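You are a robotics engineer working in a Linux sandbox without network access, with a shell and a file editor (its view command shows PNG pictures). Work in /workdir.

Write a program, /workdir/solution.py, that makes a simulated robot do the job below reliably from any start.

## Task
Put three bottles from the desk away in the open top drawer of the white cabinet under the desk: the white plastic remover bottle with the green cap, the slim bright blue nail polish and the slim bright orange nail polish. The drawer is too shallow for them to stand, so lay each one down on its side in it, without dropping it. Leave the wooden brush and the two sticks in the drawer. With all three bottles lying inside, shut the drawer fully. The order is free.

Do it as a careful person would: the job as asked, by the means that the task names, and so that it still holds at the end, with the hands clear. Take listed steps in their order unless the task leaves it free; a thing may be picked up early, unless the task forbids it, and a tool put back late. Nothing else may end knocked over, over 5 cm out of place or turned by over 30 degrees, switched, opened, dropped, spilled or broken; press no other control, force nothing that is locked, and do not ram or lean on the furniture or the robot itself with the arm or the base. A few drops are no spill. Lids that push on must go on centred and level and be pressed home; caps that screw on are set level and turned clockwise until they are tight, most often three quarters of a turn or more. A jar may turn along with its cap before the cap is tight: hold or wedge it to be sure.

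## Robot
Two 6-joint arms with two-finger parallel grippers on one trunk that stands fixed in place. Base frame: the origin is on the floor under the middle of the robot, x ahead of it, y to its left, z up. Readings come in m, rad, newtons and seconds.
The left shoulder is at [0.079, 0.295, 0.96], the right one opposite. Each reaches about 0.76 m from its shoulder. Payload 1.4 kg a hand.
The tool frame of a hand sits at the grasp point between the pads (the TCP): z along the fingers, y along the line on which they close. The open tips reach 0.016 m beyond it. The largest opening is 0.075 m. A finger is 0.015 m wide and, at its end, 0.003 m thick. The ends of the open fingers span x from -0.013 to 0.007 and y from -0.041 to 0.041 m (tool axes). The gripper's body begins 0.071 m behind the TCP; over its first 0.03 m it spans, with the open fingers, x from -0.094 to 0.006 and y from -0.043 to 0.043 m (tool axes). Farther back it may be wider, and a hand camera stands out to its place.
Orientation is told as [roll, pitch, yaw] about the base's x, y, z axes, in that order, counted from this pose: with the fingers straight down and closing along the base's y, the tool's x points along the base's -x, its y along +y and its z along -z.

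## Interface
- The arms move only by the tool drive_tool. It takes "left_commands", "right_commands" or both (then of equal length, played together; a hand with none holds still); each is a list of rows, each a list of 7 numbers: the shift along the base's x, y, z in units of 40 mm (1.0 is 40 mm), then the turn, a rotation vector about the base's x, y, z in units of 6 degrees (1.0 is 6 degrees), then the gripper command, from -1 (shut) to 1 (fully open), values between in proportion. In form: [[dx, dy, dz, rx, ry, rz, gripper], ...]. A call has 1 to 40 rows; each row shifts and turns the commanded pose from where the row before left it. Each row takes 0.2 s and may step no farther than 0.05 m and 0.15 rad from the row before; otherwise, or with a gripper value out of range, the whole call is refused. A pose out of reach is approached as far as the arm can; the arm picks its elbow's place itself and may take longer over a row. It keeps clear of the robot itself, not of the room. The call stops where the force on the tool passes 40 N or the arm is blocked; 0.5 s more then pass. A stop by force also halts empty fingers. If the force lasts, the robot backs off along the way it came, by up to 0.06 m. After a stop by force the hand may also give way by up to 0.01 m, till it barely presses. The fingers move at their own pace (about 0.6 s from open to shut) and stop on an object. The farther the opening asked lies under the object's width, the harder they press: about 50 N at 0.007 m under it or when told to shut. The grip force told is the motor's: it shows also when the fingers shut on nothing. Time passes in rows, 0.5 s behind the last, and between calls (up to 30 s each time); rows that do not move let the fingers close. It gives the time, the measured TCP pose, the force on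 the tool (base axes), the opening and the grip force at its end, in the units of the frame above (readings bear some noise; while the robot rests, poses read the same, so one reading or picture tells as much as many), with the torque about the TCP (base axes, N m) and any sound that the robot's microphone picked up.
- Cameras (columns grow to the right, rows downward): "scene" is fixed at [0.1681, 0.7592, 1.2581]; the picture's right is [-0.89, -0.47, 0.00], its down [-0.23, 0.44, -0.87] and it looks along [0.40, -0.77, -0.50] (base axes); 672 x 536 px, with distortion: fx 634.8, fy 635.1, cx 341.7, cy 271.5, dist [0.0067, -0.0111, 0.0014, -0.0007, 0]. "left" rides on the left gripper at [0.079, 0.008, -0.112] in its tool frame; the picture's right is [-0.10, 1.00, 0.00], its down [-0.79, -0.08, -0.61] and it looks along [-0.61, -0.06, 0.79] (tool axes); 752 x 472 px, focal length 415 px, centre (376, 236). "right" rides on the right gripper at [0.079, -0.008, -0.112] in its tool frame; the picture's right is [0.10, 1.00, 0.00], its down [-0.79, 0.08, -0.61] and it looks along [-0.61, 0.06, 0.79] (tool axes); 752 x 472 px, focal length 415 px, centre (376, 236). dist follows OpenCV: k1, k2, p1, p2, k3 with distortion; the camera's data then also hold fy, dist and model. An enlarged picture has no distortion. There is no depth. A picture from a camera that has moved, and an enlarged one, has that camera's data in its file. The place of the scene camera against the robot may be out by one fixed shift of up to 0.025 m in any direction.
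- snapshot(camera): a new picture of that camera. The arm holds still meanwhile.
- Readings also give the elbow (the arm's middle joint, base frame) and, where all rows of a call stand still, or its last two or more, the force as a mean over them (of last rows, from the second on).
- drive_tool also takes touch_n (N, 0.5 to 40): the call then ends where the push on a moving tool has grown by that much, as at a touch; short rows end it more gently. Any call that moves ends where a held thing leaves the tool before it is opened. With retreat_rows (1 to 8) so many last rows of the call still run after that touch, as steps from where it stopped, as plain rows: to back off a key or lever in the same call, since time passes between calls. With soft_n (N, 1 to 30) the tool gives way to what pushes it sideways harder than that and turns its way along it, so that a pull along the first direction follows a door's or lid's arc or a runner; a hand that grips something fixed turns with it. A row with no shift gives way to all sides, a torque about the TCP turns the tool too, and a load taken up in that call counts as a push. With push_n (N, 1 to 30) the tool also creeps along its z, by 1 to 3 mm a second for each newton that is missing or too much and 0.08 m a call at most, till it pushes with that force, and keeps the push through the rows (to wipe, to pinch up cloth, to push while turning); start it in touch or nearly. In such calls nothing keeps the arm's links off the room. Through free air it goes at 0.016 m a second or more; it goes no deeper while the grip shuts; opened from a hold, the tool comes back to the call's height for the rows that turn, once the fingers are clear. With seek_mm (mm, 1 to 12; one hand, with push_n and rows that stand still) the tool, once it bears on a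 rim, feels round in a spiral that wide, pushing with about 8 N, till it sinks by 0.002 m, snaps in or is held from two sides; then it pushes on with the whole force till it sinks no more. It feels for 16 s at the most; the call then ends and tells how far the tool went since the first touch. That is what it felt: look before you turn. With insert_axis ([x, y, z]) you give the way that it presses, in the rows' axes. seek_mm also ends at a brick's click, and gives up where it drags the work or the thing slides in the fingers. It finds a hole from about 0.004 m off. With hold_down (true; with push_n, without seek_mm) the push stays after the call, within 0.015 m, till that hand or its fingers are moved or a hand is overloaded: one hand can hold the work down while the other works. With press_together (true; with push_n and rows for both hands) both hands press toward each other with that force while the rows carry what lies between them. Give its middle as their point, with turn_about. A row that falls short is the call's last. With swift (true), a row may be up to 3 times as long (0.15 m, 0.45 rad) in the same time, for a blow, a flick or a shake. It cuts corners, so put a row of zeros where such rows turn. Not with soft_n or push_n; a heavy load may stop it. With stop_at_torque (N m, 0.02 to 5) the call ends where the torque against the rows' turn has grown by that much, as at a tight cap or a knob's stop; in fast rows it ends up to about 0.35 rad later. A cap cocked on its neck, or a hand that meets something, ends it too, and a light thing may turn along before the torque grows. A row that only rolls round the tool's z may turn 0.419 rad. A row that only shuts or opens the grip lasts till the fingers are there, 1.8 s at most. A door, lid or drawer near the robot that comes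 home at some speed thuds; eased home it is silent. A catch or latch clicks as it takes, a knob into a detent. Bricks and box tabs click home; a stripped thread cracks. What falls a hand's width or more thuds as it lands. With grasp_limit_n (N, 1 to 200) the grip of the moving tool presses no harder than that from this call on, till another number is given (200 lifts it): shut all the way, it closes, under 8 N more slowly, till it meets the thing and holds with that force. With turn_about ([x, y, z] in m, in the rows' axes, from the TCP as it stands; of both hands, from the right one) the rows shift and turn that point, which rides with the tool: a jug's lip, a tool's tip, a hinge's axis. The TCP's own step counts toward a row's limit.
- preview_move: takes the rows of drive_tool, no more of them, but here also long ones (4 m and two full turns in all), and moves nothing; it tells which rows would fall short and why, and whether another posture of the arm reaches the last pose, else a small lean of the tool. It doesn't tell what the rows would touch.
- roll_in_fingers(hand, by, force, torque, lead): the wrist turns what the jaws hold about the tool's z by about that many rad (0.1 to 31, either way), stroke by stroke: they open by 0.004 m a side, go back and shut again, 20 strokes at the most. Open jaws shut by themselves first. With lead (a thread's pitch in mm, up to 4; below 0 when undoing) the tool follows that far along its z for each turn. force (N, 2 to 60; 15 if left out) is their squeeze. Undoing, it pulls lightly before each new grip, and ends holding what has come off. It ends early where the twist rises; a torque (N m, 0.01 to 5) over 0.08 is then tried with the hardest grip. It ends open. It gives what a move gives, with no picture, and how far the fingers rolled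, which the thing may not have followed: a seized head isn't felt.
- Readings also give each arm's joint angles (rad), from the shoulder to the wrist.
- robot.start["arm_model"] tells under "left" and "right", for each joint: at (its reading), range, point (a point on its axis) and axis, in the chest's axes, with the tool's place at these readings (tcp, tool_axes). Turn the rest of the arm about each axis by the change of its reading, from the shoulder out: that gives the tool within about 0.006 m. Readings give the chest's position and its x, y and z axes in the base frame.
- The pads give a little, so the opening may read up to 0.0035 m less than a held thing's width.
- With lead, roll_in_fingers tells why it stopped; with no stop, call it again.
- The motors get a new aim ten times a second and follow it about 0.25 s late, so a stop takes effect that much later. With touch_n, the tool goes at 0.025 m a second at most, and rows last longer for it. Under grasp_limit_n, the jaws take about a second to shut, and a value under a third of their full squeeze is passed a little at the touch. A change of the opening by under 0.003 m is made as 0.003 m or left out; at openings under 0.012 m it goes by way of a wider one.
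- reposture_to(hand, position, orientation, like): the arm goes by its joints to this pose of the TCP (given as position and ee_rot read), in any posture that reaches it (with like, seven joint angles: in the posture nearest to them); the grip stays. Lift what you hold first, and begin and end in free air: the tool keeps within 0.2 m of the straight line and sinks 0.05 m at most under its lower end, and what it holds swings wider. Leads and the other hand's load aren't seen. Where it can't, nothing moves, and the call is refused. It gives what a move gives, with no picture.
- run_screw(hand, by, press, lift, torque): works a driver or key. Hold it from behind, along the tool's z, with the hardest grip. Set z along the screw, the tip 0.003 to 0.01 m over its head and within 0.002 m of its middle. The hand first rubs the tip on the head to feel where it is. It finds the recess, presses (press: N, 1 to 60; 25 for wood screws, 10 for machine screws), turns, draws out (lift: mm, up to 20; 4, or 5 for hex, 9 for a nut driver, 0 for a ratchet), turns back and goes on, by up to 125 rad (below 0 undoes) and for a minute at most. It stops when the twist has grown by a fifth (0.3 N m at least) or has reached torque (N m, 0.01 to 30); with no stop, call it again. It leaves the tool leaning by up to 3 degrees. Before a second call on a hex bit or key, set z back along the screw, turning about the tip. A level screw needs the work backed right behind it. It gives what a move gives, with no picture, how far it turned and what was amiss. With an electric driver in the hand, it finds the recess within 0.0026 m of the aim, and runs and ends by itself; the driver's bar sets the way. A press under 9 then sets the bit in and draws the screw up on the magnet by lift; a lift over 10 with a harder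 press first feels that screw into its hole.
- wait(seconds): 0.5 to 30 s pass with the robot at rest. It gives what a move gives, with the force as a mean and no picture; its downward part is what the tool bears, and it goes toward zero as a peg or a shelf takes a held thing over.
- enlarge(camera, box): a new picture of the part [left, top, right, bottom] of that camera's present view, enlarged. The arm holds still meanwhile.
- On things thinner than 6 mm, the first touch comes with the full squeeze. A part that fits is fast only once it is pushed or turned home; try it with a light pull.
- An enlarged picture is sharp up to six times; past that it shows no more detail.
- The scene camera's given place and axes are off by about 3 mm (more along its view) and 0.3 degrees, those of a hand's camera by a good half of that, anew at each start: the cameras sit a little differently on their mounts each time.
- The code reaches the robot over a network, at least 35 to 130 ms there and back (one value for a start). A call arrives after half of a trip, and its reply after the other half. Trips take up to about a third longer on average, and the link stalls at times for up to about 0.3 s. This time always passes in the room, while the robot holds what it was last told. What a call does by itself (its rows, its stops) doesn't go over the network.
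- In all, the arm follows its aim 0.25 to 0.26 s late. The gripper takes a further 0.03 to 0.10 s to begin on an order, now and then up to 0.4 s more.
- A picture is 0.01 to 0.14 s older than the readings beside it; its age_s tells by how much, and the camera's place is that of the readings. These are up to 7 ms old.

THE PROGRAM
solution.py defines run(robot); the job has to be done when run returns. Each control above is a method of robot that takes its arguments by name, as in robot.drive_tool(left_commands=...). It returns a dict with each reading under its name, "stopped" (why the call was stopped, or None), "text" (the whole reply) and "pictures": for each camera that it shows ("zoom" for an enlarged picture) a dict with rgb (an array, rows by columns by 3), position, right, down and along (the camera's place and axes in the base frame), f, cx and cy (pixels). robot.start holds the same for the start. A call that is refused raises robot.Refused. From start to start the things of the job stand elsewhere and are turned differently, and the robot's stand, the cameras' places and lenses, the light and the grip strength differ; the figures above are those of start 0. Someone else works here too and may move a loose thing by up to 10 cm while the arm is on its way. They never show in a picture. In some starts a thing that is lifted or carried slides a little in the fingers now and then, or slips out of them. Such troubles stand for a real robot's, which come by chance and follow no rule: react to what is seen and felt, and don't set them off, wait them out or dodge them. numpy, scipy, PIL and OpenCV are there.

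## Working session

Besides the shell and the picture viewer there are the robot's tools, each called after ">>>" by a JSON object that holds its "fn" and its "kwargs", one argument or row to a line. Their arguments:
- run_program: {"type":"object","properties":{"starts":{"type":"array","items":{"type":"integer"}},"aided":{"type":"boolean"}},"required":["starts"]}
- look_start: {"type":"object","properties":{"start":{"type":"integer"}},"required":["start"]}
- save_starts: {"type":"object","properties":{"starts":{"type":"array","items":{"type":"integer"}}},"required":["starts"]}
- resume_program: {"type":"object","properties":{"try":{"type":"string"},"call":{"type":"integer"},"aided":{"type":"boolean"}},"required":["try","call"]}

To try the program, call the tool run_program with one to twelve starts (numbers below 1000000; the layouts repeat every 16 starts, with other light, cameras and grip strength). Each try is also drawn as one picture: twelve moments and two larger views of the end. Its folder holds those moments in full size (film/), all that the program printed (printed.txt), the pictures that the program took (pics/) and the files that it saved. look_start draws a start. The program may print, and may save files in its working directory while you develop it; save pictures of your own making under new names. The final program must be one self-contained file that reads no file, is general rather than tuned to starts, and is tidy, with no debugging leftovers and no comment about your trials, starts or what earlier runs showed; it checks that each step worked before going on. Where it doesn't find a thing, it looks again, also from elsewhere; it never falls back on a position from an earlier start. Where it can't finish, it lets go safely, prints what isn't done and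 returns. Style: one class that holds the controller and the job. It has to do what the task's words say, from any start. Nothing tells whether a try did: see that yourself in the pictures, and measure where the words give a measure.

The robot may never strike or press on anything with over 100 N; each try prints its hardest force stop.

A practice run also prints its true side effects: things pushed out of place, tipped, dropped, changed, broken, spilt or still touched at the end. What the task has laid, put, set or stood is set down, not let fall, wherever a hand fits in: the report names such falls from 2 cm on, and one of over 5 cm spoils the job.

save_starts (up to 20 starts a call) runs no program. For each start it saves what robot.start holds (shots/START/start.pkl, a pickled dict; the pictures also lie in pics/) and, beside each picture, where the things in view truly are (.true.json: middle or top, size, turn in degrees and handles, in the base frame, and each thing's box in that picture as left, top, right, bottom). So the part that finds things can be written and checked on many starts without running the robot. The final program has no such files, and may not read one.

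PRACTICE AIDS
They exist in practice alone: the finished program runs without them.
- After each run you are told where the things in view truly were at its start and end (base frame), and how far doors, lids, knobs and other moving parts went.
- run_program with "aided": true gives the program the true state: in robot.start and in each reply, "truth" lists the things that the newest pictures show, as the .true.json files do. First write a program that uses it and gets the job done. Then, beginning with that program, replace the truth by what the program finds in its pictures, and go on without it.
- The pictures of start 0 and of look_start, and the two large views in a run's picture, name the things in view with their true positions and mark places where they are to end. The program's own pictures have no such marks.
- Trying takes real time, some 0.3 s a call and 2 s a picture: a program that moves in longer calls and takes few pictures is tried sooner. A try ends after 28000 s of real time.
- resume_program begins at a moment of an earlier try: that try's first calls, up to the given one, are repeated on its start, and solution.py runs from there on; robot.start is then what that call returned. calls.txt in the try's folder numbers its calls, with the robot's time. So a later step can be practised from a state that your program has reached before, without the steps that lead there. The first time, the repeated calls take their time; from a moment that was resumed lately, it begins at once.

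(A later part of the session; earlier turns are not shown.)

```bash
cd /workdir; cat src/g_job.py
```

```text
    # The steps of the job.

    def stowed(self, bottle):
        """Whether the bottle was last seen lying on its side inside the drawer."""
        if bottle.foot is None:
            return False
        x, y, z = (bottle.foot + np.outer([0, bottle.length], bottle.axis)).T
        lying = abs(bottle.axis[2]) < 0.3 and z.max() < FLOOR + bottle.radius + 0.02
        return lying and min(x.min() - INNER_FRONT + self.out, INNER_HALF - abs(y).max()) > -0.005

    def get_bearings(self):
        """Find the furniture with all cameras, and check that by a look into the drawer."""
        pictures = self.robot.start["pictures"]
        for _ in range(4):
            views = {camera: self.view_of(camera, picture) for camera, picture in pictures.items()}
            if self.find_furniture(views):
                for camera in (*SIDE, "scene"):
                    self.paint(views[camera])
                    self.update_bottles(views[camera])
                    if camera in SIDE:
                        self.update_contents(views[camera])
                self.use(min(SIDE, key=lambda hand: np.linalg.norm(self.shoulder(hand)[:2])))
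                view = self.look_into_drawer()
                if view and view.merit > 25:
                    return
                self.whites, self.contents, self.hand = {}, [], None
                for bottle in self.bottles:
                    bottle.foot = None
            for hand in SIDE:
                place = [0.29, 0.2 * SIDE[hand], 0.99] + self.random.uniform(-0.02, 0.02, 3)
                self.play(hand, solve_joints(hand, place, TOOL_DOWN), 0.1)
            pictures = {camera: self.robot.snapshot(camera=camera)["pictures"][camera]
                        for camera in pictures}
        raise Setback("the desk and the open drawer were not found")

    def look_into_drawer(self):
        beds = level_grid((INNER_FRONT - self.out + 0.02, -0.14), (-0.03, 0.15), FLOOR + 0.01, 0.02)
        return self.look_at(self.hand, beds, 0.5, 0)

    def change_to(self, hand):
        """Go on with this hand; one that has been waiting first takes its bearings."""
        if hand != self.hand:
            self.use(hand)
            self.look_into_drawer()

    def search(self, hand, missing):
        """Pictures of the drawer, of where each missing bottle last was, then of other places."""
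        overview = self.look_into_drawer()
        yield [self.look("scene"), overview]
        for bottle in self.bottles:
            if bottle.name in missing and bottle.foot is not None:
                middle = bottle.foot + bottle.axis * bottle.length / 2
                yield [self.look_at(hand, middle, 0.38, 0.45 if middle[0] > -0.1 else 0)]
        for y, aside in ((0, 0), (0.15, 0.4), (-0.15, -0.4), (0, 0.7), (0, -0.7)):
            view = self.look_at(hand, [0.06, y, DESK_TOP + 0.03], 0.36, 0.45, aside)
            yield [view] if aside else [self.look("scene"), view]
        for x, pitch in ((-0.04, 0.35), (0.08 - self.out, 0)):
            for y in (0.08, -0.08):
                yield [self.look_at(hand, [x, y, FLOOR], 0.4, pitch)]

    def survey(self, hand):
        """Take pictures till every bottle has been seen; forget those that are nowhere."""
        self.use(hand)
        missing = {bottle.name for bottle in self.bottles}
        for views in self.search(hand, missing):
            for view in filter(None, views):
                missing -= self.update_bottles(view)
                if view.camera == hand:
                    self.update_contents(view)
            if not missing:
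                return
        for bottle in self.bottles:
            if bottle.name in missing:
                bottle.foot = None

    def room_needed(self, bottle):
        """The space in the drawer that a bottle and the fingers will need when its turn comes."""
        everything, self.bottles = self.bottles, list(filter(self.stowed, self.bottles))
        plan, self.bottles = self.plan_for(bottle), everything
        if plan is None:
            return []
        bed, aside = plan.bed, plan.bed.axes[:, 1] * (bottle.radius + 0.018)
        return [rod(bed.foot, bed.foot + bottle.length * bed.axis, bottle.radius + 0.004),
                rod(bed.place - aside, bed.place + aside, 0.015)]

    def next_plan(self):
        """Plan for the bottle nearest to the robot, and keep a bed free for the largest one."""
        waiting = sorted((b for b in self.bottles if b.foot is not None and not self.stowed(b)),
                         key=lambda bottle: bottle.foot[0])
        largest = max(waiting, key=lambda bottle: bottle.length, default=None)
        self.planning, best, reserved = True, None, []
        if len(waiting) > 1 and largest.length > POLISH["length"]:
            reserved = self.room_needed(largest)
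        for bottle in waiting:
            kept = [] if bottle is largest else reserved
            plan = self.plan_for(bottle, kept) or (kept and self.plan_for(bottle))
            if plan and (best is None or plan.cost < best.cost):
                best = plan
            if best and best.cost < 4:
                break
        self.planning = False
        return best

    def lookout(self, grasp):
        """Joint angles short of a grasp, tipped down till the camera sees over the desk's edge."""
        tipped = max(grasp.slant - 1.08, 0) if grasp.bottle.axis[2] > 0.7 else 0
        turns = about(unit(np.cross(Z, -grasp.back)), np.linspace(0, tipped, 5))
        q = self.joints_for(grasp.hand, grasp.place + turns @ grasp.back, turns @ grasp.axes)
        clear = gap(self.arm_balls(grasp.hand, q, grasp.opening), self.room_solids(grasp.hand))
        usable = (joint_room(q) > 0) & (clear > min(0.02, clear[0] - 0.002))
        return q[max(np.flatnonzero(usable), default=0)]

    def aim_again(self, grasp, leeway):
        """Look at the bottle, and give a grasp that suits it now and is much like this one."""
        hand, bottle = grasp.hand, grasp.bottle
        view = self.look(hand)
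        expected = self.in_sight(view, bottle) > 0.4
        if bottle.name not in self.update_bottles(view) and expected:
            raise Setback(f"the {bottle.name} is no longer where it was")

        def change(new):
            return (angle_between(new.axes, grasp.axes) + 10 * np.linalg.norm(new.foot - grasp.foot)
                    + 15 * abs(new.opening - grasp.opening))

        alike = [new for new in self.grasps(hand, bottle, least_margin=0.001)
                 if change(new) + 12 * np.linalg.norm(new.place - grasp.place) < leeway]
        if not alike:
            raise Setback(f"the {bottle.name} cannot be taken as planned")
        grasp = min(alike, key=lambda new: new.cost + 6 * change(new))
        self.opening[hand] = grasp.opening
        return grasp

    def take(self, grasp):
        """Close in on the bottle, looking three times on the way, then grip and lift it."""
        hand, bottle = grasp.hand, grasp.bottle
        self.opening[hand] = grasp.opening
        self.travel(hand, *self.tool(hand, self.lookout(grasp)), 0.008)
        grasp = self.aim_again(grasp, 1.5)
        self.travel(hand, grasp.place + grasp.back, grasp.axes)
        for leeway, shares in ((0.45, [0.5]), (0.25, [0.2, 0])):
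            grasp = self.aim_again(grasp, leeway)
            for share in shares:
                self.slide(hand, grasp.place + share * grasp.back, grasp.axes)
        self.set_fingers(hand, 0, grasp_limit_n=bottle.force)
        self.reading = self.robot.wait(seconds=0.5)
        grasp.width = self.reading[hand + "_opening"]
        if not 0.8 < grasp.width / (2 * bottle.radius) < 1.12:
            raise Setback(f"the fingers did not close on the {bottle.name}")
        place, axes = self.tool(hand)
        grasp.foot = (bottle.foot - place) @ axes * [1, 0, 1]
        grasp.axis = unit(bottle.axis @ axes * [1, 0, 1])
        grasp.place, grasp.axes, self.grip = place, axes, grasp
        self.slide(hand, place + 0.025 * Z - 0.01 * axes[:, 2], axes, tolerance=0.006)

    def lower(self, place, axes):
        """Lower the held bottle toward a pose in short steps, till it rests on something."""
        hand, stalls = self.grip.hand, 0
        while stalls < 2:
            now = self.tool(hand)[0]
            if now[2] < place[2] - 0.02:
                raise Setback("the bottle found nothing to rest on")
            if stalls == 0:
                unloaded = self.aim[hand], self.strain[hand]
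            lower = np.r_[(place[:2] + now[:2]) / 2, now[2] - 0.006]
            self.check_motion(self.play(hand, self.reach(hand, lower, axes), 0.05))
            stalls = stalls + 1 if now[2] - self.tool(hand)[0][2] < 0.0025 else 0
        self.ease_off(hand, *unloaded)
        self.spread[3, 3] += 0.004 ** 2

    def let_go(self, way_out):
        """Ease the bottle out of the fingers and draw the hand away."""
        hand, bottle = self.grip.hand, self.grip.bottle
        self.set_fingers(hand, 0, grasp_limit_n=3)
        self.end_grip()
        self.set_fingers(hand, 2 * bottle.radius + 0.012)
        place, axes = self.tool(hand)
        self.slide(hand, place + way_out, axes, tolerance=0.01)

    def set_down(self, bed):
        hand, bottle = self.grip.hand, self.grip.bottle
        self.slide(hand, bed.place + 0.4 * bed.rise, bed.axes, tolerance=0.003)
        self.slide(hand, bed.place + 0.014 * Z, bed.axes, tolerance=0.003)
        self.lower(bed.place, bed.axes)
        if self.tool(hand)[0][2] > bed.place[2] + 0.014:
            raise Setback(f"something is in the way of the {bottle.name}")
        self.let_go(bed.rise)

    def lay_down(self, plan):
        """Carry the held bottle over its bed, check bed and grip there, and set it down."""
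        grasp, hand = self.grip, self.grip.hand
        bed = plan.bed
        for _ in range(4):
            self.travel(hand, bed.place + bed.rise, bed.axes, 0.006)
            view = self.look(hand)
            self.update_grip(view)
            self.update_bottles(view)
            self.update_contents(view)
            old, near = bed, bed.choice
            bed = self.bed_for(grasp, plan.reserved, near) or self.bed_for(grasp, [], near)
            if bed is None:
                raise Setback(f"there is no room for the {grasp.bottle.name}")
            shift = np.linalg.norm(bed.place - old.place)
            if shift < 0.025 and angle_between(bed.axes, old.axes) < 0.32:
                self.set_down(bed)
                return
        raise Setback(f"the {grasp.bottle.name} does not stay put in the fingers")

    def put_back(self):
        """Set the held bottle down where it was taken, from high up, as it may have slid."""
        grasp, hand = self.grip, self.grip.hand
        above = self.line(hand, grasp.place, grasp.axes, 0.08 * Z, 9)
        solids = self.room_solids(hand, without=grasp.bottle)
        clear = gap(self.arm_balls(hand, above, grasp.opening), solids)
        usable = np.flatnonzero((joint_room(above) > 0) & (clear > 0.01))
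        self.travel(hand, *self.tool(hand, above[max([2, *usable])]), 0.02)
        self.lower(grasp.place, grasp.axes)
        self.let_go(grasp.back)

    def back_off(self):
        """After a setback, put back what is held, or open the fingers and draw the hand away."""
        hand = self.hand
        if self.grip:
            self.put_back()
            return
        if self.reading[hand + "_opening"] < 0.055:
            self.set_fingers(hand, min(self.reading[hand + "_opening"] + 0.02, WIDE_OPEN))
        place, axes = self.tool(hand)
        way = self.line(hand, place, axes, 0.02 * Z - 0.05 * axes[:, 2])
        clear = gap(self.arm_balls(hand, way, self.opening[hand]), self.room_solids(hand))
        if clear[0] < 0.03 and clear[-1] > clear[0] and joint_room(way).min() > 0:
            self.play(hand, way, 0.05)

    def stow_bottles(self):
        """Survey, plan and put one bottle away, round after round, till all are seen inside."""
        hand, setbacks, troubled = self.hand, 0, False
        for _ in range(16):
            try:
                if troubled:
                    self.back_off()
                self.survey(hand)
                if all(map(self.stowed, self.bottles)):
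                    return
                plan = self.next_plan()
                hand = plan.grasp.hand if plan else OTHER[hand]
                if plan is None:
                    raise Setback("no bottle that is left can be seen and reached")
                self.change_to(hand)
                self.take(plan.grasp)
                self.lay_down(plan)
                setbacks, troubled = 0, False
            except Setback as setback:
                setbacks, troubled = setbacks + 1, True
                if setbacks == 7:
                    raise
                print(f"Trying again: {setback}.")
        raise Setback("the bottles do not stay put")

    def plan_push(self, hand):
        """Where to set the shut fingertips on the drawer's face, and how to turn the hand.

        A choice is the y of that spot, then heading, pitch and roll at the start and at the end.
        """
        start = max(self.out, 0.01)
        outs = np.r_[start + STAND_OFF, np.linspace(start, 0, 6), -0.02]
        solids = fixed_solids() + outer_solids() + self.robot_solids(hand)
        tips = np.flatnonzero(hand_balls(hand, 0)[:, 2] > -0.03)

        def joints_at(choice, out):
            share = np.clip(1 - out / start, 0, 1)[:, None]
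            angles = choice[..., None, 1:4] * (1 - share) + choice[..., None, 4:] * share
            axes = tool_axes(*np.moveaxis(angles, -1, 0))
            tip = np.stack(np.broadcast_arrays(-out, choice[..., :1], PUSH_HEIGHT), axis=-1)
            return self.joints_for(hand, tip - rotated(axes, FINGERTIP), axes)

        def judge(choices):
            q = joints_at(choices, outs)
            room = joint_room(q).min(axis=1)
            live = np.flatnonzero(room > 0)
            balls = self.arm_balls(hand, q[live, :-1], 0)
            on_drawer = balls + np.minimum(outs[:-1], start)[:, None, None] * [1, 0, 0, 0]
            clear = np.minimum(gap(np.delete(balls, tips, 2), solids),
                               gap(np.delete(on_drawer, tips, 2), drawer_solids(0))).min(axis=1)
            fingers = on_drawer[:, :, tips]
            ahead = (fingers[..., 0] * (fingers[..., 2] < PANEL_TOP + 0.01)).max(axis=(1, 2))
            square = self.tool(hand, q[live])[1][..., 0, 2].mean(axis=1)
            cost = np.full(len(choices), np.inf)
            cost[live] = (8 * shortfall(clear, 0.025) + 3 * shortfall(room[live], 0.4) + 100 * ahead
                          + 4 * np.abs(choices[live, 0]) + 2 * shortfall(square, 0.9)
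                          + 0.2 * ((choices[live, 1:4] - choices[live, 4:]) ** 2).sum(axis=1)
                          + 100 * (clear < 0.006))
            return cost

        low = np.array([-0.17, -1.3, -0.2, -1.8, -1, 0.4, -1.8])
        high = np.array([0.17, 1.3, 1.2, 1.8, 1, 1.4, 1.8])
        choices = self.random.uniform(low, high, (4000, 7))
        for scale in (0.15, 0.1, 0.07, 0.04, 0.02, 0.01, 0):
            cost = judge(choices)
            best = choices[np.argsort(cost)[:12]]
            choices = np.clip(np.vstack(self.scatter(best, scale * (high - low), 25)), low, high)
        return SimpleNamespace(hand=hand, cost=cost.min(), start=outs[0],
                               joints_at=lambda out: joints_at(best[0], np.atleast_1d(out)))

    def move_drawer(self, out):
        """Note that the drawer, with all that is in it, has been pushed to this place."""
        shift = (self.out - out) * X
        for box in self.contents:
            box.centre = box.centre + shift
        for bottle in filter(self.stowed, self.bottles):
            bottle.foot = bottle.foot + shift
        self.state[3] = out
        self.spread[3, 3] += 0.005 ** 2

    def push_drawer(self, force):
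        """Push the drawer slowly by its face, and press it home with about that force."""
        self.planning = True
        push = min((self.plan_push(hand) for hand in SIDE), key=lambda push: push.cost)
        self.planning = False
        if push.cost > 100:
            raise Setback("no hand can reach to shut the drawer")
        hand = push.hand
        self.change_to(hand)
        self.set_fingers(hand, 0, grasp_limit_n=20)
        self.travel(hand, *self.tool(hand, push.joints_at(push.start)[0]))
        self.look(hand)
        self.settle(hand, push.joints_at(self.out + STAND_OFF)[0], 0.004)

        def tip_out():
            place, axes = self.tool(hand)
            return -(place + axes @ FINGERTIP)[0]

        reached, idle = tip_out(), 0
        while idle < 0.06:
            stride = np.clip(reached / 3, 0.0025, 0.06)
            path = push.joints_at(np.linspace(reached, reached - stride, 5))
            done = self.play(hand, path[1:] + 0.7 * (self.joints(hand) - path[0]), 0.05)
            before, reached = reached, tip_out()
            idle = idle + stride if before - reached < 0.2 * stride else 0
            if "click" in str(self.reading.get("heard")):
                force = min(force, 10)
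            resistance = -about(Z, self.state[2])[:, 0] @ self.reading[hand + "_ft_force"]
            if not done or resistance > (force if reached < 0.008 else 30):
                break
        self.move_drawer(np.clip(reached, 0, self.out))
        way_back = push.joints_at(np.linspace(reached, min(reached + 0.09, push.start + 0.02), 5))
        way_back += np.linspace(1, 0, 5)[:, None] * (self.joints(hand) - way_back[0])
        self.check_motion(self.play(hand, way_back, 0.06))

    def check_drawer(self):
        """Measure how far the drawer is out. It is shut if its face is flush with the cabinet."""
        for pitch, doubt in ((0.3, 0.015), (0, 0.03), (0.15, 0.06)):
            self.spread[3, 3] += doubt ** 2
            self.look_at(self.hand, [-self.out, 0, PANEL_TOP], 0.3, pitch)
            if self.spread[3, 3] < 0.001 ** 2:
                self.shut = abs(self.out) < 0.0025
                return

    def shut_drawer(self):
        """Push, harder each time, till a picture shows the drawer shut."""
        for force in (18, 25, 30, 30, 30):
            for step in (partial(self.push_drawer, force), self.check_drawer):
                try:
                    step()
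                except Setback as setback:
                    print(f"Trying again: {setback}.")
                    self.back_off()
            if self.shut:
                return
        raise Setback("the drawer does not shut fully")

    def leave_off(self):
        """Set down whatever is still held, and take the hand away."""
        for _ in range(3):
            try:
                if self.grip or not self.shut:
                    self.back_off()
                self.park(self.hand)
                return
            except (Setback, self.robot.Refused) as setback:
                print(f"Could not take the hand away: {setback}.")

    def run(self):
        try:
            self.get_bearings()
            self.stow_bottles()
            self.shut_drawer()
        except (Setback, self.robot.Refused) as setback:
            print(f"Giving up: {setback}.")
        if self.hand:
            self.leave_off()
        for bottle in self.bottles:
            if not self.stowed(bottle):
                print(f"Not done: the {bottle.name} is not known to lie in the drawer.")
        if not self.shut:
            print("Not done: the drawer is not shut.")


def run(robot):
    BottleJob(robot).run()
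```

```bash
cd /workdir; cat src/d_look.py src/e_plan.py
```

```text
    # Finding the furniture.

    def mount(self, hand):
        """Place and axes of a hand's camera in its tool frame."""
        view, (place, axes) = make_view(self.robot.start["pictures"][hand]), self.read_pose(hand)
        return (view.place - place) @ axes, axes.T @ view.axes

    def view_of(self, camera, picture):
        view = make_view(picture)
        view.camera, view.slack = camera, np.zeros(6)
        if camera in SIDE:
            place, axes = self.mounts[camera]
            axes = view.axes @ axes.T
            view.joints = solve_joints(camera, view.place - axes @ place, axes)
            mask_gripper(view, self.mounts[camera], self.reading[camera + "_opening"])
        return view

    def camera_of(self, view, state=None, slack=None):
        """Where the camera truly was; slack is a shift and turn of this picture alone."""
        state = self.state if state is None else state
        slack = view.slack if slack is None else slack
        if view.camera in SIDE:
            place, axes = self.frames(view.camera, view.joints, state)[-1]
            offset, lens = self.mounts[view.camera]
            place, axes = place + rotated(axes, offset), axes @ lens
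        else:
            place, axes = self.from_base(view.place + state[..., 4:7],
                                         turn(state[..., 7:10]) @ view.axes, state)
        return place + slack[..., :3], turn(slack[..., 3:]) @ axes

    def furniture_model(self, view):
        """The wire model for fit_edges, and the matrix that turns its unknowns into changes.

        Only the seven ways in which the state can move the camera or the drawer are unknown.
        """
        def posed(change):
            state = self.state + change[..., :-6]
            return self.camera_of(view, state, change[..., -6:]), state[..., 3]

        slack = np.repeat([0.001, 0.002] if view.camera in SIDE else [0.0003, 0.0003], 3)
        scale = block_diag(np.linalg.cholesky(self.spread), np.diag(slack))
        (place, axes), out = posed(1e-3 * np.vstack([0 * scale[0], scale.T]))
        effects = np.c_[place, axes.reshape(-1, 9), out]
        scale = scale @ np.linalg.svd(effects[1:] - effects[0])[0][:, :7]
        points = self.wires[0] - self.out * self.wires[2]
        every = 2 ** np.digitize(np.linalg.norm(points - place[0], axis=1), [0.17, 0.34])
        off_centre = np.abs(project(view, (place[0], axes[0]), points) - view.centre)
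        in_frame = (off_centre < view.centre + 120).all(axis=1)
        chosen = in_frame & (np.arange(len(points)) % every == 0)
        points, tangents, moving = (part[chosen] for part in self.wires)
        bottles = [solid for bottle in self.bottles for solid in bottle_solids(bottle)]

        def model(unknowns):
            camera, out = posed(unknowns @ scale.T)
            solids = fixed_solids() + drawer_solids(out.mean()) + bottles
            return camera, points - out[..., None, None] * moving, tangents, solids

        return model, scale

    def place_scores(self, view, yaw):
        """How well a picture suits each cell of the search grid, given the furniture's heading."""
        maps, (points, tangents, moving) = edge_maps(view, 3), self.wires
        outs, xs, ys = SEARCH_GRID
        if view.camera in SIDE:
            errors = [(0, twist) for twist in np.radians(np.linspace(-7.5, 7.5, 7))]
        else:
            errors = [(sink, 0) for sink in np.linspace(-0.02, 0.02, 5)]
        scores = []
        for sink, twist in errors:
            eye, axes = about(Z, -yaw) @ (view.place + sink * Z), about(Z, twist - yaw) @ view.axes
            fixed, drawer = (np.array([edge_scores(view, maps, *project_edges(
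                view, (eye - 0.01 * np.c_[x + 0 * ys, ys, 0 * ys], axes),
                points[part][::12], tangents[part][::12])).sum(axis=1) for x in range(xs[-1] + 1)])
                for part in (moving[:, 0] == 0, moving[:, 0] == 1))
            scores.append(fixed[xs] + drawer[xs - outs[:, None]])
        scores = np.max(scores, axis=0)
        return maximum_filter(scores, (3, 11, 11)) if view.camera in SIDE else scores

    def rough_places(self, views):
        """Search the pictures for the desk and the open drawer; the likeliest places come first."""
        heading, peaks = room_heading(views["scene"]), []
        for yaw in heading - np.pi / 2 * np.flatnonzero(np.abs(heading - [0, np.pi / 2]) < 1.1):
            total = sum(self.place_scores(view, yaw) for view in views.values())
            for cell in np.argwhere(total == maximum_filter(total, 9)):
                out, x, y = (0.01 * axis[i] for axis, i in zip(SEARCH_GRID, cell))
                peaks.append((total[tuple(cell)], *(about(Z, yaw) @ [x, y, 0])[:2], yaw, out))
        return [peak[1:] for peak in sorted(peaks, reverse=True)[:3]]

    def register(self, view):
        """Improve the state by the furniture's edges in a picture; gives the fit's merit, or 0."""
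        if view.camera in SIDE:
            part = self.arm_part(view.camera)
            self.spread[part, part] += np.r_[0.03 * JOINT_DOUBT, 0.4 * POSTURE_DOUBT] ** 2
        model, scale = self.furniture_model(view)
        camera, points, tangents, solids = model(np.zeros(7))
        maps, shown = edge_maps(view, 3), np.flatnonzero(~hidden(camera[0], points, solids))[::2]

        def worth(guesses):
            camera, points = model(guesses)[:2]
            edges = project_edges(view, camera, points[..., shown, :], tangents[shown])
            return edge_scores(view, maps, *edges).sum(axis=-1) - (guesses ** 2).sum(axis=-1) / 4

        guesses = 1.2 * self.random.normal(size=(2500, 7))
        best = guesses[np.argsort(-worth(guesses))[:10]]
        for width in (0.4, 0.3, 0.2, 0.1):
            guesses = self.scatter(best, width, 50)
            best = guesses[worth(guesses).argmax(axis=0), np.arange(10)]
        fits = [fit_edges(view, model, guess, (8, 5, 3, 2, 2)) for guess in (np.zeros(7), *best)]
        fit = max(filter(None, fits), key=lambda fit: fit.merit, default=None)
        if not fit or fit.merit < 2 or fit.share < (0.45 if view.camera in SIDE else 0.3):
            return 0
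        change = scale @ fit.unknowns
        self.state, view.slack = self.state + change[:-6], change[-6:]
        self.spread = self.spread - scale[:-6] @ (np.eye(7) - fit.spread) @ scale[:-6].T
        return fit.merit

    def find_furniture(self, views):
        """Set the state from a picture of each camera; tells whether two or more of them fitted."""
        arm = np.r_[JOINT_DOUBT, POSTURE_DOUBT]
        doubt = np.r_[0.02, 0.02, 0.015, 0.025, [0.013] * 3, [0.005] * 3, arm, arm]

        def attempt(place, cameras):
            self.state, self.spread = np.r_[place, np.zeros(30)], np.diag(doubt ** 2)
            merits = [self.register(views[camera]) for camera in cameras]
            return SimpleNamespace(merits=merits, state=self.state, spread=self.spread)

        def best_of(attempts):
            return max(attempts, key=lambda one: sum(one.merits))

        rough = best_of(attempt(place, (*SIDE, "scene")) for place in self.rough_places(views))
        best = best_of(attempt(rough.state[:4], order) for order in permutations(views))
        self.state, self.spread = best.state, best.spread
        return np.count_nonzero(best.merits) > 1

    # Finding the things.

    def paint(self, view):
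        """Add the paint maps to a view. The drawer's floor serves as white."""
        if view.camera not in self.whites:
            camera = self.camera_of(view)
            points = level_grid((INNER_FRONT - self.out, -0.15), (-0.12, 0.15), FLOOR + 0.001, 0.01)
            row, column, shown = cells(view, project(view, camera, points))
            shown &= ~hidden(camera[0], points, fixed_solids() + drawer_solids(self.out))
            colours = view.colours[row[shown], column[shown]]
            colours = colours[colours[:, 0] > np.median(view.colours[..., 0]) - 0.3]
            self.whites[view.camera] = np.median(
                colours if len(colours) > 20 else view.colours[view.free], axis=0)
        view.paints = paint_maps(view, self.whites[view.camera])
        view.edges, view.coarse_edges = edge_maps(view, 1.5), 2.5 * edge_maps(view, 4)

    def screens(self):
        """The parts of the furniture that may hide a thing, with a margin at the desk's edge."""
        edge = block((DESK_EDGE - 0.002, DESK_END, DESK_UNDER), (DESK_EDGE, 1.5, DESK_TOP + 0.005))
        return [edge] + [fixed_solids()[i] for i in (0, 1, 3)] + drawer_solids(self.out)[:4]

    def bottle_guesses(self, view, bottle):
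        """For each stance on the desk and in the drawer, the poses that the colour allows."""
        camera = self.camera_of(view)
        level = about(Z, np.radians(np.arange(0, 360, 15))) @ X
        desk = (DESK_EDGE, DESK_END), (0.33, 0.55), DESK_TOP
        drawer = (INNER_FRONT - self.out, -INNER_HALF), (0.1, INNER_HALF), FLOOR
        for low, high, support in (desk, drawer):
            for height, ways in ((bottle.mark, Z[None]), (bottle.radius, level)):
                marks = level_grid(low, high, support + height, 0.004)
                row, column, shown = cells(view, project(view, camera, marks))
                marks = marks[shown & (view.paints[bottle.colour][row, column] > 0.5)]
                marks = marks[~hidden(camera[0], marks, self.screens())]
                marks = self.random.permutation(marks)[:12000 // len(ways)]
                if len(marks):
                    yield ((marks[:, None] - bottle.mark * ways).reshape(-1, 3),
                           np.tile(ways, (len(marks), 1)))

    def fit_bottle(self, view, bottle, feet, axes, scale=None):
        """The pose near one of these, within about scale, that suits the picture best."""
        camera, screens = self.camera_of(view), self.screens()
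        match = partial(likeness, view, camera, screens, bottle)
        order = np.argsort(-match(feet, axes)[0])[:1500]
        near = np.linalg.norm(feet[order[0]] - camera[0]) < 0.3
        if scale is None:
            sway = [0.012] * 3 if axes[0, 2] > 0.7 else [0.2, 0.2, 0.06]
            scale = np.diag([0.009, 0.009, 0.003] + sway)

        def rate(feet, axes, coarse=False):
            points, tangents = bottle_wires(bottle, feet, axes, camera[0])
            maps = view.coarse_edges if coarse else view.edges
            edges = edge_scores(view, maps, *project_edges(view, camera, points, tangents))
            edges *= ~hidden(camera[0], points, screens)
            return match(feet, axes)[0] + 4 * edges.mean(axis=-1)

        def posed(unknowns, i):
            change = unknowns @ scale.T
            axis = unit(axes[i] + change[..., 3:])
            return feet[i] + change[..., :3] + bottle.mark * (axes[i] - axis), axis

        def worth(unknowns, i, coarse=False):
            return rate(*posed(unknowns, i), coarse) - 0.025 * (unknowns ** 2).sum(axis=-1)

        def polish(guess, i):
            def model(unknowns):
                return camera, *bottle_wires(bottle, *posed(unknowns, i), camera[0]), screens

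            fit = fit_edges(view, model, guess, (3, 2, 2))
            if fit:
                fit.foot, fit.axis = posed(fit.unknowns, i)
                fit.rating, fit.worth = rate(fit.foot, fit.axis), worth(fit.unknowns, i)
                fit.likeness, fit.in_sight = match(fit.foot, fit.axis)
            return fit

        origin = np.resize(order[np.argsort(-rate(feet[order], axes[order], near))], 10)
        best = np.zeros((10, 6))
        for width in (0.9, 0.6, 0.4, 0.25, 0.12):
            guesses, coarse = self.scatter(best, width, 30), near and width > 0.3
            best = guesses[worth(guesses, origin, coarse).argmax(axis=0), np.arange(10)]
        fits = [polish(best[k], origin[k]) for k in np.argsort(-worth(best, origin))[:4]]
        return max(filter(None, fits), key=lambda fit: fit.worth, default=None)

    def find_bottle(self, view, bottle):
        """The pose of a bottle that shows clearly, wherever it is, or None."""
        was_standing = bottle.foot is None or bottle.axis[2] > 0.7

        def worth(fit):
            return fit.rating + 0.2 * ((fit.axis[2] > 0.7) == was_standing)

        fits = [self.fit_bottle(view, bottle, feet, axes)
                for feet, axes in self.bottle_guesses(view, bottle)]
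        fit = max(filter(None, fits), key=worth, default=None)
        return fit if fit and fit.likeness > 0.4 and worth(fit) > 1.6 else None

    def in_sight(self, view, bottle):
        """How much of the bottle the picture should show where it was last seen, from 0 to 1."""
        if bottle.foot is None:
            return 0
        camera = self.camera_of(view)
        return likeness(view, camera, self.screens(), bottle, bottle.foot, bottle.axis)[1]

    def confirm_bottle(self, view, bottle):
        """A bottle's pose near its old one, however little shows, unless another suits better."""
        if self.in_sight(view, bottle) < 0.2:
            return None
        foot, axis = at_rest(bottle)
        fit = self.fit_bottle(view, bottle, foot[None], axis[None])
        if (not fit or fit.hits < 12 or fit.share < 0.3
                or fit.likeness < (0.85 - min(fit.share, 0.8)) * fit.in_sight):
            return None
        around = level_grid(foot[:2] - 0.1, foot[:2] + 0.1, foot[2], 0.004)
        for other in self.bottles:
            if other.foot is not None:
                around = around[np.linalg.norm(around - other.foot, axis=1) > 0.02]
        rival = self.fit_bottle(view, bottle, around, np.tile(axis, (len(around), 1)))
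        if rival and rival.worth > fit.worth + 0.15:
            return rival if np.linalg.norm(rival.foot - fit.foot) < 0.012 else None
        return fit

    def update_bottles(self, view):
        """Take over the bottles' poses from a picture; gives the names of those it shows."""
        found = set()
        for bottle in self.bottles:
            if self.grip and bottle is self.grip.bottle:
                continue
            old, new = self.confirm_bottle(view, bottle), self.find_bottle(view, bottle)
            fit = old if old and (not new or new.worth < old.worth + 0.1) else new
            if fit:
                bottle.foot, bottle.axis = fit.foot, fit.axis
                found.add(bottle.name)
        return found

    def follow_grip(self):
        """A held bottle is where the hand is."""
        if self.grip:
            grasp, (place, axes) = self.grip, self.tool(self.grip.hand)
            grasp.bottle.foot, grasp.bottle.axis = place + axes @ grasp.foot, axes @ grasp.axis

    def end_grip(self):
        """A bottle that has left the hand is taken to rest under it, till it is seen again."""
        self.follow_grip()
        bottle, self.grip = self.grip.bottle, None
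        bottle.foot, bottle.axis = at_rest(bottle)

    def update_grip(self, view):
        """See how the held bottle lies between the fingers by now."""
        grasp = self.grip
        place, axes = self.tool(grasp.hand, view.joints)
        foot, axis = place + axes @ grasp.foot, axes @ grasp.axis
        scale = block_diag(axes * [0.007, 0.0015, 0.005],
                           np.cross(axes.T, axis).T * [0.02, 0.12, 0.02])
        fit = self.fit_bottle(view, grasp.bottle, foot[None], axis[None], scale)
        if fit and fit.share > 0.3:
            grasp.foot, grasp.axis = (fit.foot - place) @ axes, fit.axis @ axes
            self.follow_grip()

    def update_contents(self, view):
        """Put boxes round the wooden things in the drawer; keep those that are out of sight."""
        camera, step = self.camera_of(view), 0.002
        low = np.array([INNER_FRONT - self.out, -INNER_HALF]) + 0.003
        high = np.array([0, INNER_HALF - 0.003])
        shape = [len(np.arange(a, b, step)) for a, b in zip(low[::-1], high[::-1])]
        screens = self.screens()
        for bottle in self.bottles:
            if bottle.foot is not None:
                screens.append(rod(bottle.foot, bottle.foot + bottle.length * bottle.axis,
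                                   bottle.radius + 0.003))

        def shown(points):
            row, column, free = cells(view, project(view, camera, points))
            return row, column, free & ~hidden(camera[0], points, screens)

        def wood(height):
            points = level_grid(low, high, FLOOR + height, step)
            row, column, free = shown(points)
            return (free & (view.paints["wood"][row, column] > 0.4)).reshape(shape).astype(np.uint8)

        bulky = cv2.morphologyEx(wood(0.027), cv2.MORPH_OPEN, np.ones((7, 7), np.uint8))
        shadow = cv2.morphologyEx(wood(0.002), cv2.MORPH_OPEN, np.ones((7, 7), np.uint8))
        slim = wood(0.002) * (1 - cv2.dilate(shadow, np.ones((9, 9), np.uint8)))
        corners = np.array([(0, 0, 1), (1, 1, 1), (1, -1, 1), (-1, 1, 1), (-1, -1, 1)])
        self.contents = [box for box in self.contents
                         if not shown(box.centre + (corners * box.half) @ box.axes.T)[2].all()]
        for mask, height in ((bulky, 0.036), (slim, 0.012)):
            for outline in cv2.findContours(mask, cv2.RETR_EXTERNAL, cv2.CHAIN_APPROX_NONE)[0]:
                middle, size, angle = cv2.minAreaRect(outline)
                if max(size) * step > 0.025:
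                    box = block((0, 0, 0), (*(np.add(size, 1) * step), height))
                    box.centre = np.r_[low + np.multiply(middle, step), FLOOR + height / 2]
                    box.axes = about(Z, np.radians(angle))
                    self.contents.append(box)

    def look(self, camera):
        view = self.view_of(camera, self.robot.snapshot(camera=camera)["pictures"][camera])
        self.follow_grip()
        view.merit = self.register(view)
        self.follow_grip()
        self.paint(view)
        return view

    # Planning.

    def grasp_margins(self, hand, bottle, ways, opening):
        """Clearance along each way to a bottle; fingertips may come near to what it lies on."""
        balls, solids = self.arm_balls(hand, ways, opening), self.room_solids(hand, without=bottle)
        margins = gap(balls, solids).min(axis=-1)
        if bottle.axis[2] < 0.7:
            clear = np.flatnonzero(margins > 0.001)
            balls[:, :, np.flatnonzero(hand_balls(hand, opening)[:, 2] > -0.012), 2] += 0.014
            margins[clear] = gap(balls[clear], solids).min(axis=-1)
        return margins

    def grasps(self, hand, bottle, least_margin=0.004):
        """Clear ways to take hold of a bottle by its body, each with its cost."""
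        standing = bottle.axis[2] > 0.7
        slants = np.arange(45, 96, 5) if standing else np.r_[30:151:10, 210:331:10]
        spins = np.arange(-70, 71, 10) if standing else np.arange(-45, 46, 7.5)
        holds = bottle.holds if standing else bottle.middle * np.array([0.85, 1, 1.15])
        openings = [bottle.opening, 2 * bottle.radius + 0.02]
        slant, spin, hold, depth = (a.ravel() for a in np.meshgrid(
            np.radians(slants), np.radians(spins), holds, bottle.depths))
        heading = self.heading_to(hand, bottle.foot)
        inward = about(Z, heading) @ X if standing else -Z
        inward = unit(inward - bottle.axis * (inward @ bottle.axis))
        inward = rotated(about(bottle.axis, spin), inward)
        sine, cosine = np.sin(slant)[:, None], np.cos(slant)[:, None]
        z = np.abs(sine) * inward - cosine * bottle.axis
        x = -np.sign(sine) * cosine * inward - sine * bottle.axis
        axes = np.stack([x, np.cross(z, x), z], axis=-1)
        place = bottle.foot + hold[:, None] * bottle.axis - depth[:, None] * inward
        back = -0.075 * z if standing else 0.03 * Z - 0.05 * z
        way_in = self.line(hand, place, axes, back)
        lift = self.line(hand, place, axes, 0.025 * Z - 0.01 * z, 2)
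        room = np.minimum(joint_room(way_in).min(axis=-1), joint_room(lift).min(axis=-1))
        reachable, found = np.flatnonzero(room > 0), []
        for opening in openings:
            margins = self.grasp_margins(hand, bottle, way_in[reachable], opening)
            for i, margin in zip(reachable, margins):
                if margin > least_margin:
                    cost = (8 * shortfall(margin, 0.022) + 3 * shortfall(room[i], 0.35)
                            + 0.4 * spin[i] ** 2 + 12 * abs(hold[i] - bottle.middle)
                            + 60 * (depth[i] - bottle.depths[0]) + 25 * (openings[0] - opening)
                            + 40 * shortfall(FINGERTIP[2] - depth[i], 0.008))
                    found.append(SimpleNamespace(
                        hand=hand, bottle=bottle, place=place[i], axes=axes[i], back=back[i],
                        slant=slant[i], opening=opening, cost=cost,
                        foot=(bottle.foot - place[i]) @ axes[i], axis=bottle.axis @ axes[i]))
        return sorted(found, key=lambda grasp: grasp.cost)

    def judge_beds(self, grasp, choices, solids, reserved):
        """Cost of laying the held bottle down at each (x, y, heading, tilt, lean)."""
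        bottle, hand = grasp.bottle, grasp.hand
        x, y, heading, tilt, lean = choices.T
        down = unit(Z - grasp.axis * grasp.axis[2])
        held = np.stack([grasp.axis, np.cross(-down, grasp.axis), -down])
        axes = about(Z, heading) @ about(-Y, tilt) @ about(X, lean) @ held
        axis = rotated(axes, grasp.axis)
        load = bottle_balls(bottle, grasp.foot, grasp.axis)
        opening = 2 * bottle.radius + 0.012
        gripper = hand_balls(hand, opening)
        tips = gripper[:, 2] > -0.012
        under = [(part[:, 3] - axes[:, 2] @ part[:, :3].T).max(axis=1)
                 for part in (load, gripper[tips], gripper[~tips])]
        place = np.c_[x, y, 0 * x] - rotated(axes, grasp.foot + grasp.axis * bottle.length / 2)
        place[:, 2] = FLOOR + np.maximum(under[0], under[1])
        foot = place + rotated(axes, grasp.foot)
        fall = foot[:, 2] + bottle.middle * axis[:, 2] - FLOOR - bottle.radius
        heel = place[:, 2] - under[2] - FLOOR
        rise = 0.035 * Z - 0.065 * axes[:, :, 2]
        way_out = self.line(hand, place, axes, rise, 4)
        sinking = np.clip(place[:, 2] - FLOOR - under[1], 0, fall + 0.004)
        way_out[:, 0] = self.joints_for(hand, place - sinking[:, None] * Z, axes)
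        pressed = self.joints_for(hand, place - (sinking[:, None] + 0.008) * Z, axes)
        room = np.minimum(joint_room(way_out).min(axis=-1), joint_room(pressed))
        cost = (2 * shortfall(room, 0.3) + 90 * fall + 2 * tilt ** 2 + 2 * lean ** 2
                + 3 * shortfall(heel, 0.015))
        cost[(room < 0) | (heel < 0.004) | (fall > 0.016)] = np.inf
        margin = np.zeros(len(cost))
        live = np.flatnonzero(np.isfinite(cost))
        lying = np.concatenate([place[live, None] + load[:, :3] @ transposed(axes[live]),
                                np.broadcast_to(load[:, 3:], (len(live), len(load), 1))], axis=-1)
        margin[live] = gap(lying, solids + reserved)
        for steps in (slice(0, 1), slice(1, None)):
            live = live[margin[live] > 0.002]
            balls = self.arm_balls(hand, way_out[live, steps], opening, load)
            margin[live] = np.minimum(margin[live], gap(balls, solids).min(axis=-1))
        cost = np.where(margin > 0.002, cost + 10 * shortfall(margin, 0.022), np.inf)
        return SimpleNamespace(cost=cost, place=place, axes=axes, rise=rise, foot=foot, axis=axis)

    def bed_for(self, grasp, reserved, near=None):
        """The best place and pose in the drawer for a bottle that is held like this, or None."""
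        solids = self.room_solids(grasp.hand, without=grasp.bottle, floor=FLOOR - 0.04)
        side = INNER_HALF - grasp.bottle.radius
        low = np.array([INNER_FRONT - self.out + grasp.bottle.radius, -side, -7, 0, -0.62])
        high = np.array([-0.03, side, 7, 0.3, 0.62])
        if grasp.axis[2] > 0.3:
            low[3], high[3] = -high[3], 0
        spread = np.array([0.015, 0.02, 0.2, 0.1, 0.12])
        choices = np.zeros((0, 5))
        for _ in range(12):
            drawn = self.random.uniform(low, high, (4000, 5))
            usable = np.isfinite(self.judge_beds(grasp, drawn, solids, reserved).cost)
            choices = np.vstack([choices, drawn[usable]])
            if len(choices) > 25:
                break
        if near is not None:
            choices = np.vstack([choices, self.scatter(near, spread / 3, 300)])
        if not len(choices):
            return None
        for scale in (1, 0.7, 0.5, 0.3, 0.15, 0):
            choices = np.clip(choices, low, high)
            cost = self.judge_beds(grasp, choices, solids, reserved).cost
            if near is not None:
                cost += np.minimum(0.1 * (((choices - near) / spread) ** 2).sum(axis=1), 1.5)
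            best = choices[np.argsort(cost)[:min(12, np.isfinite(cost).sum())]]
            if not len(best):
                return None
            choices = np.vstack(self.scatter(best, scale * spread, 30))
        judged = self.judge_beds(grasp, best[:1], solids, reserved)
        return SimpleNamespace(choice=best[0], **{k: v[0] for k, v in vars(judged).items()})

    def plan_for(self, bottle, reserved=()):
        """The cheapest pair of a grasp and a bed for this bottle, or None."""
        best, reserved = None, list(reserved)
        for hand in SIDE:
            change = 0.3 * (hand != self.hand)
            slants = {}
            for grasp in self.grasps(hand, bottle):
                slants.setdefault(grasp.slant, grasp)
            for grasp in sorted(slants.values(), key=lambda g: g.cost + abs(np.cos(g.slant)))[:5]:
                if best and grasp.cost + change + 0.4 > best.cost:
                    continue
                bed = self.bed_for(grasp, reserved)
                if bed and (best is None or grasp.cost + bed.cost + change < best.cost):
                    best = SimpleNamespace(grasp=grasp, bed=bed, reserved=reserved,
                                           cost=grasp.cost + bed.cost + change)
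        return best
```

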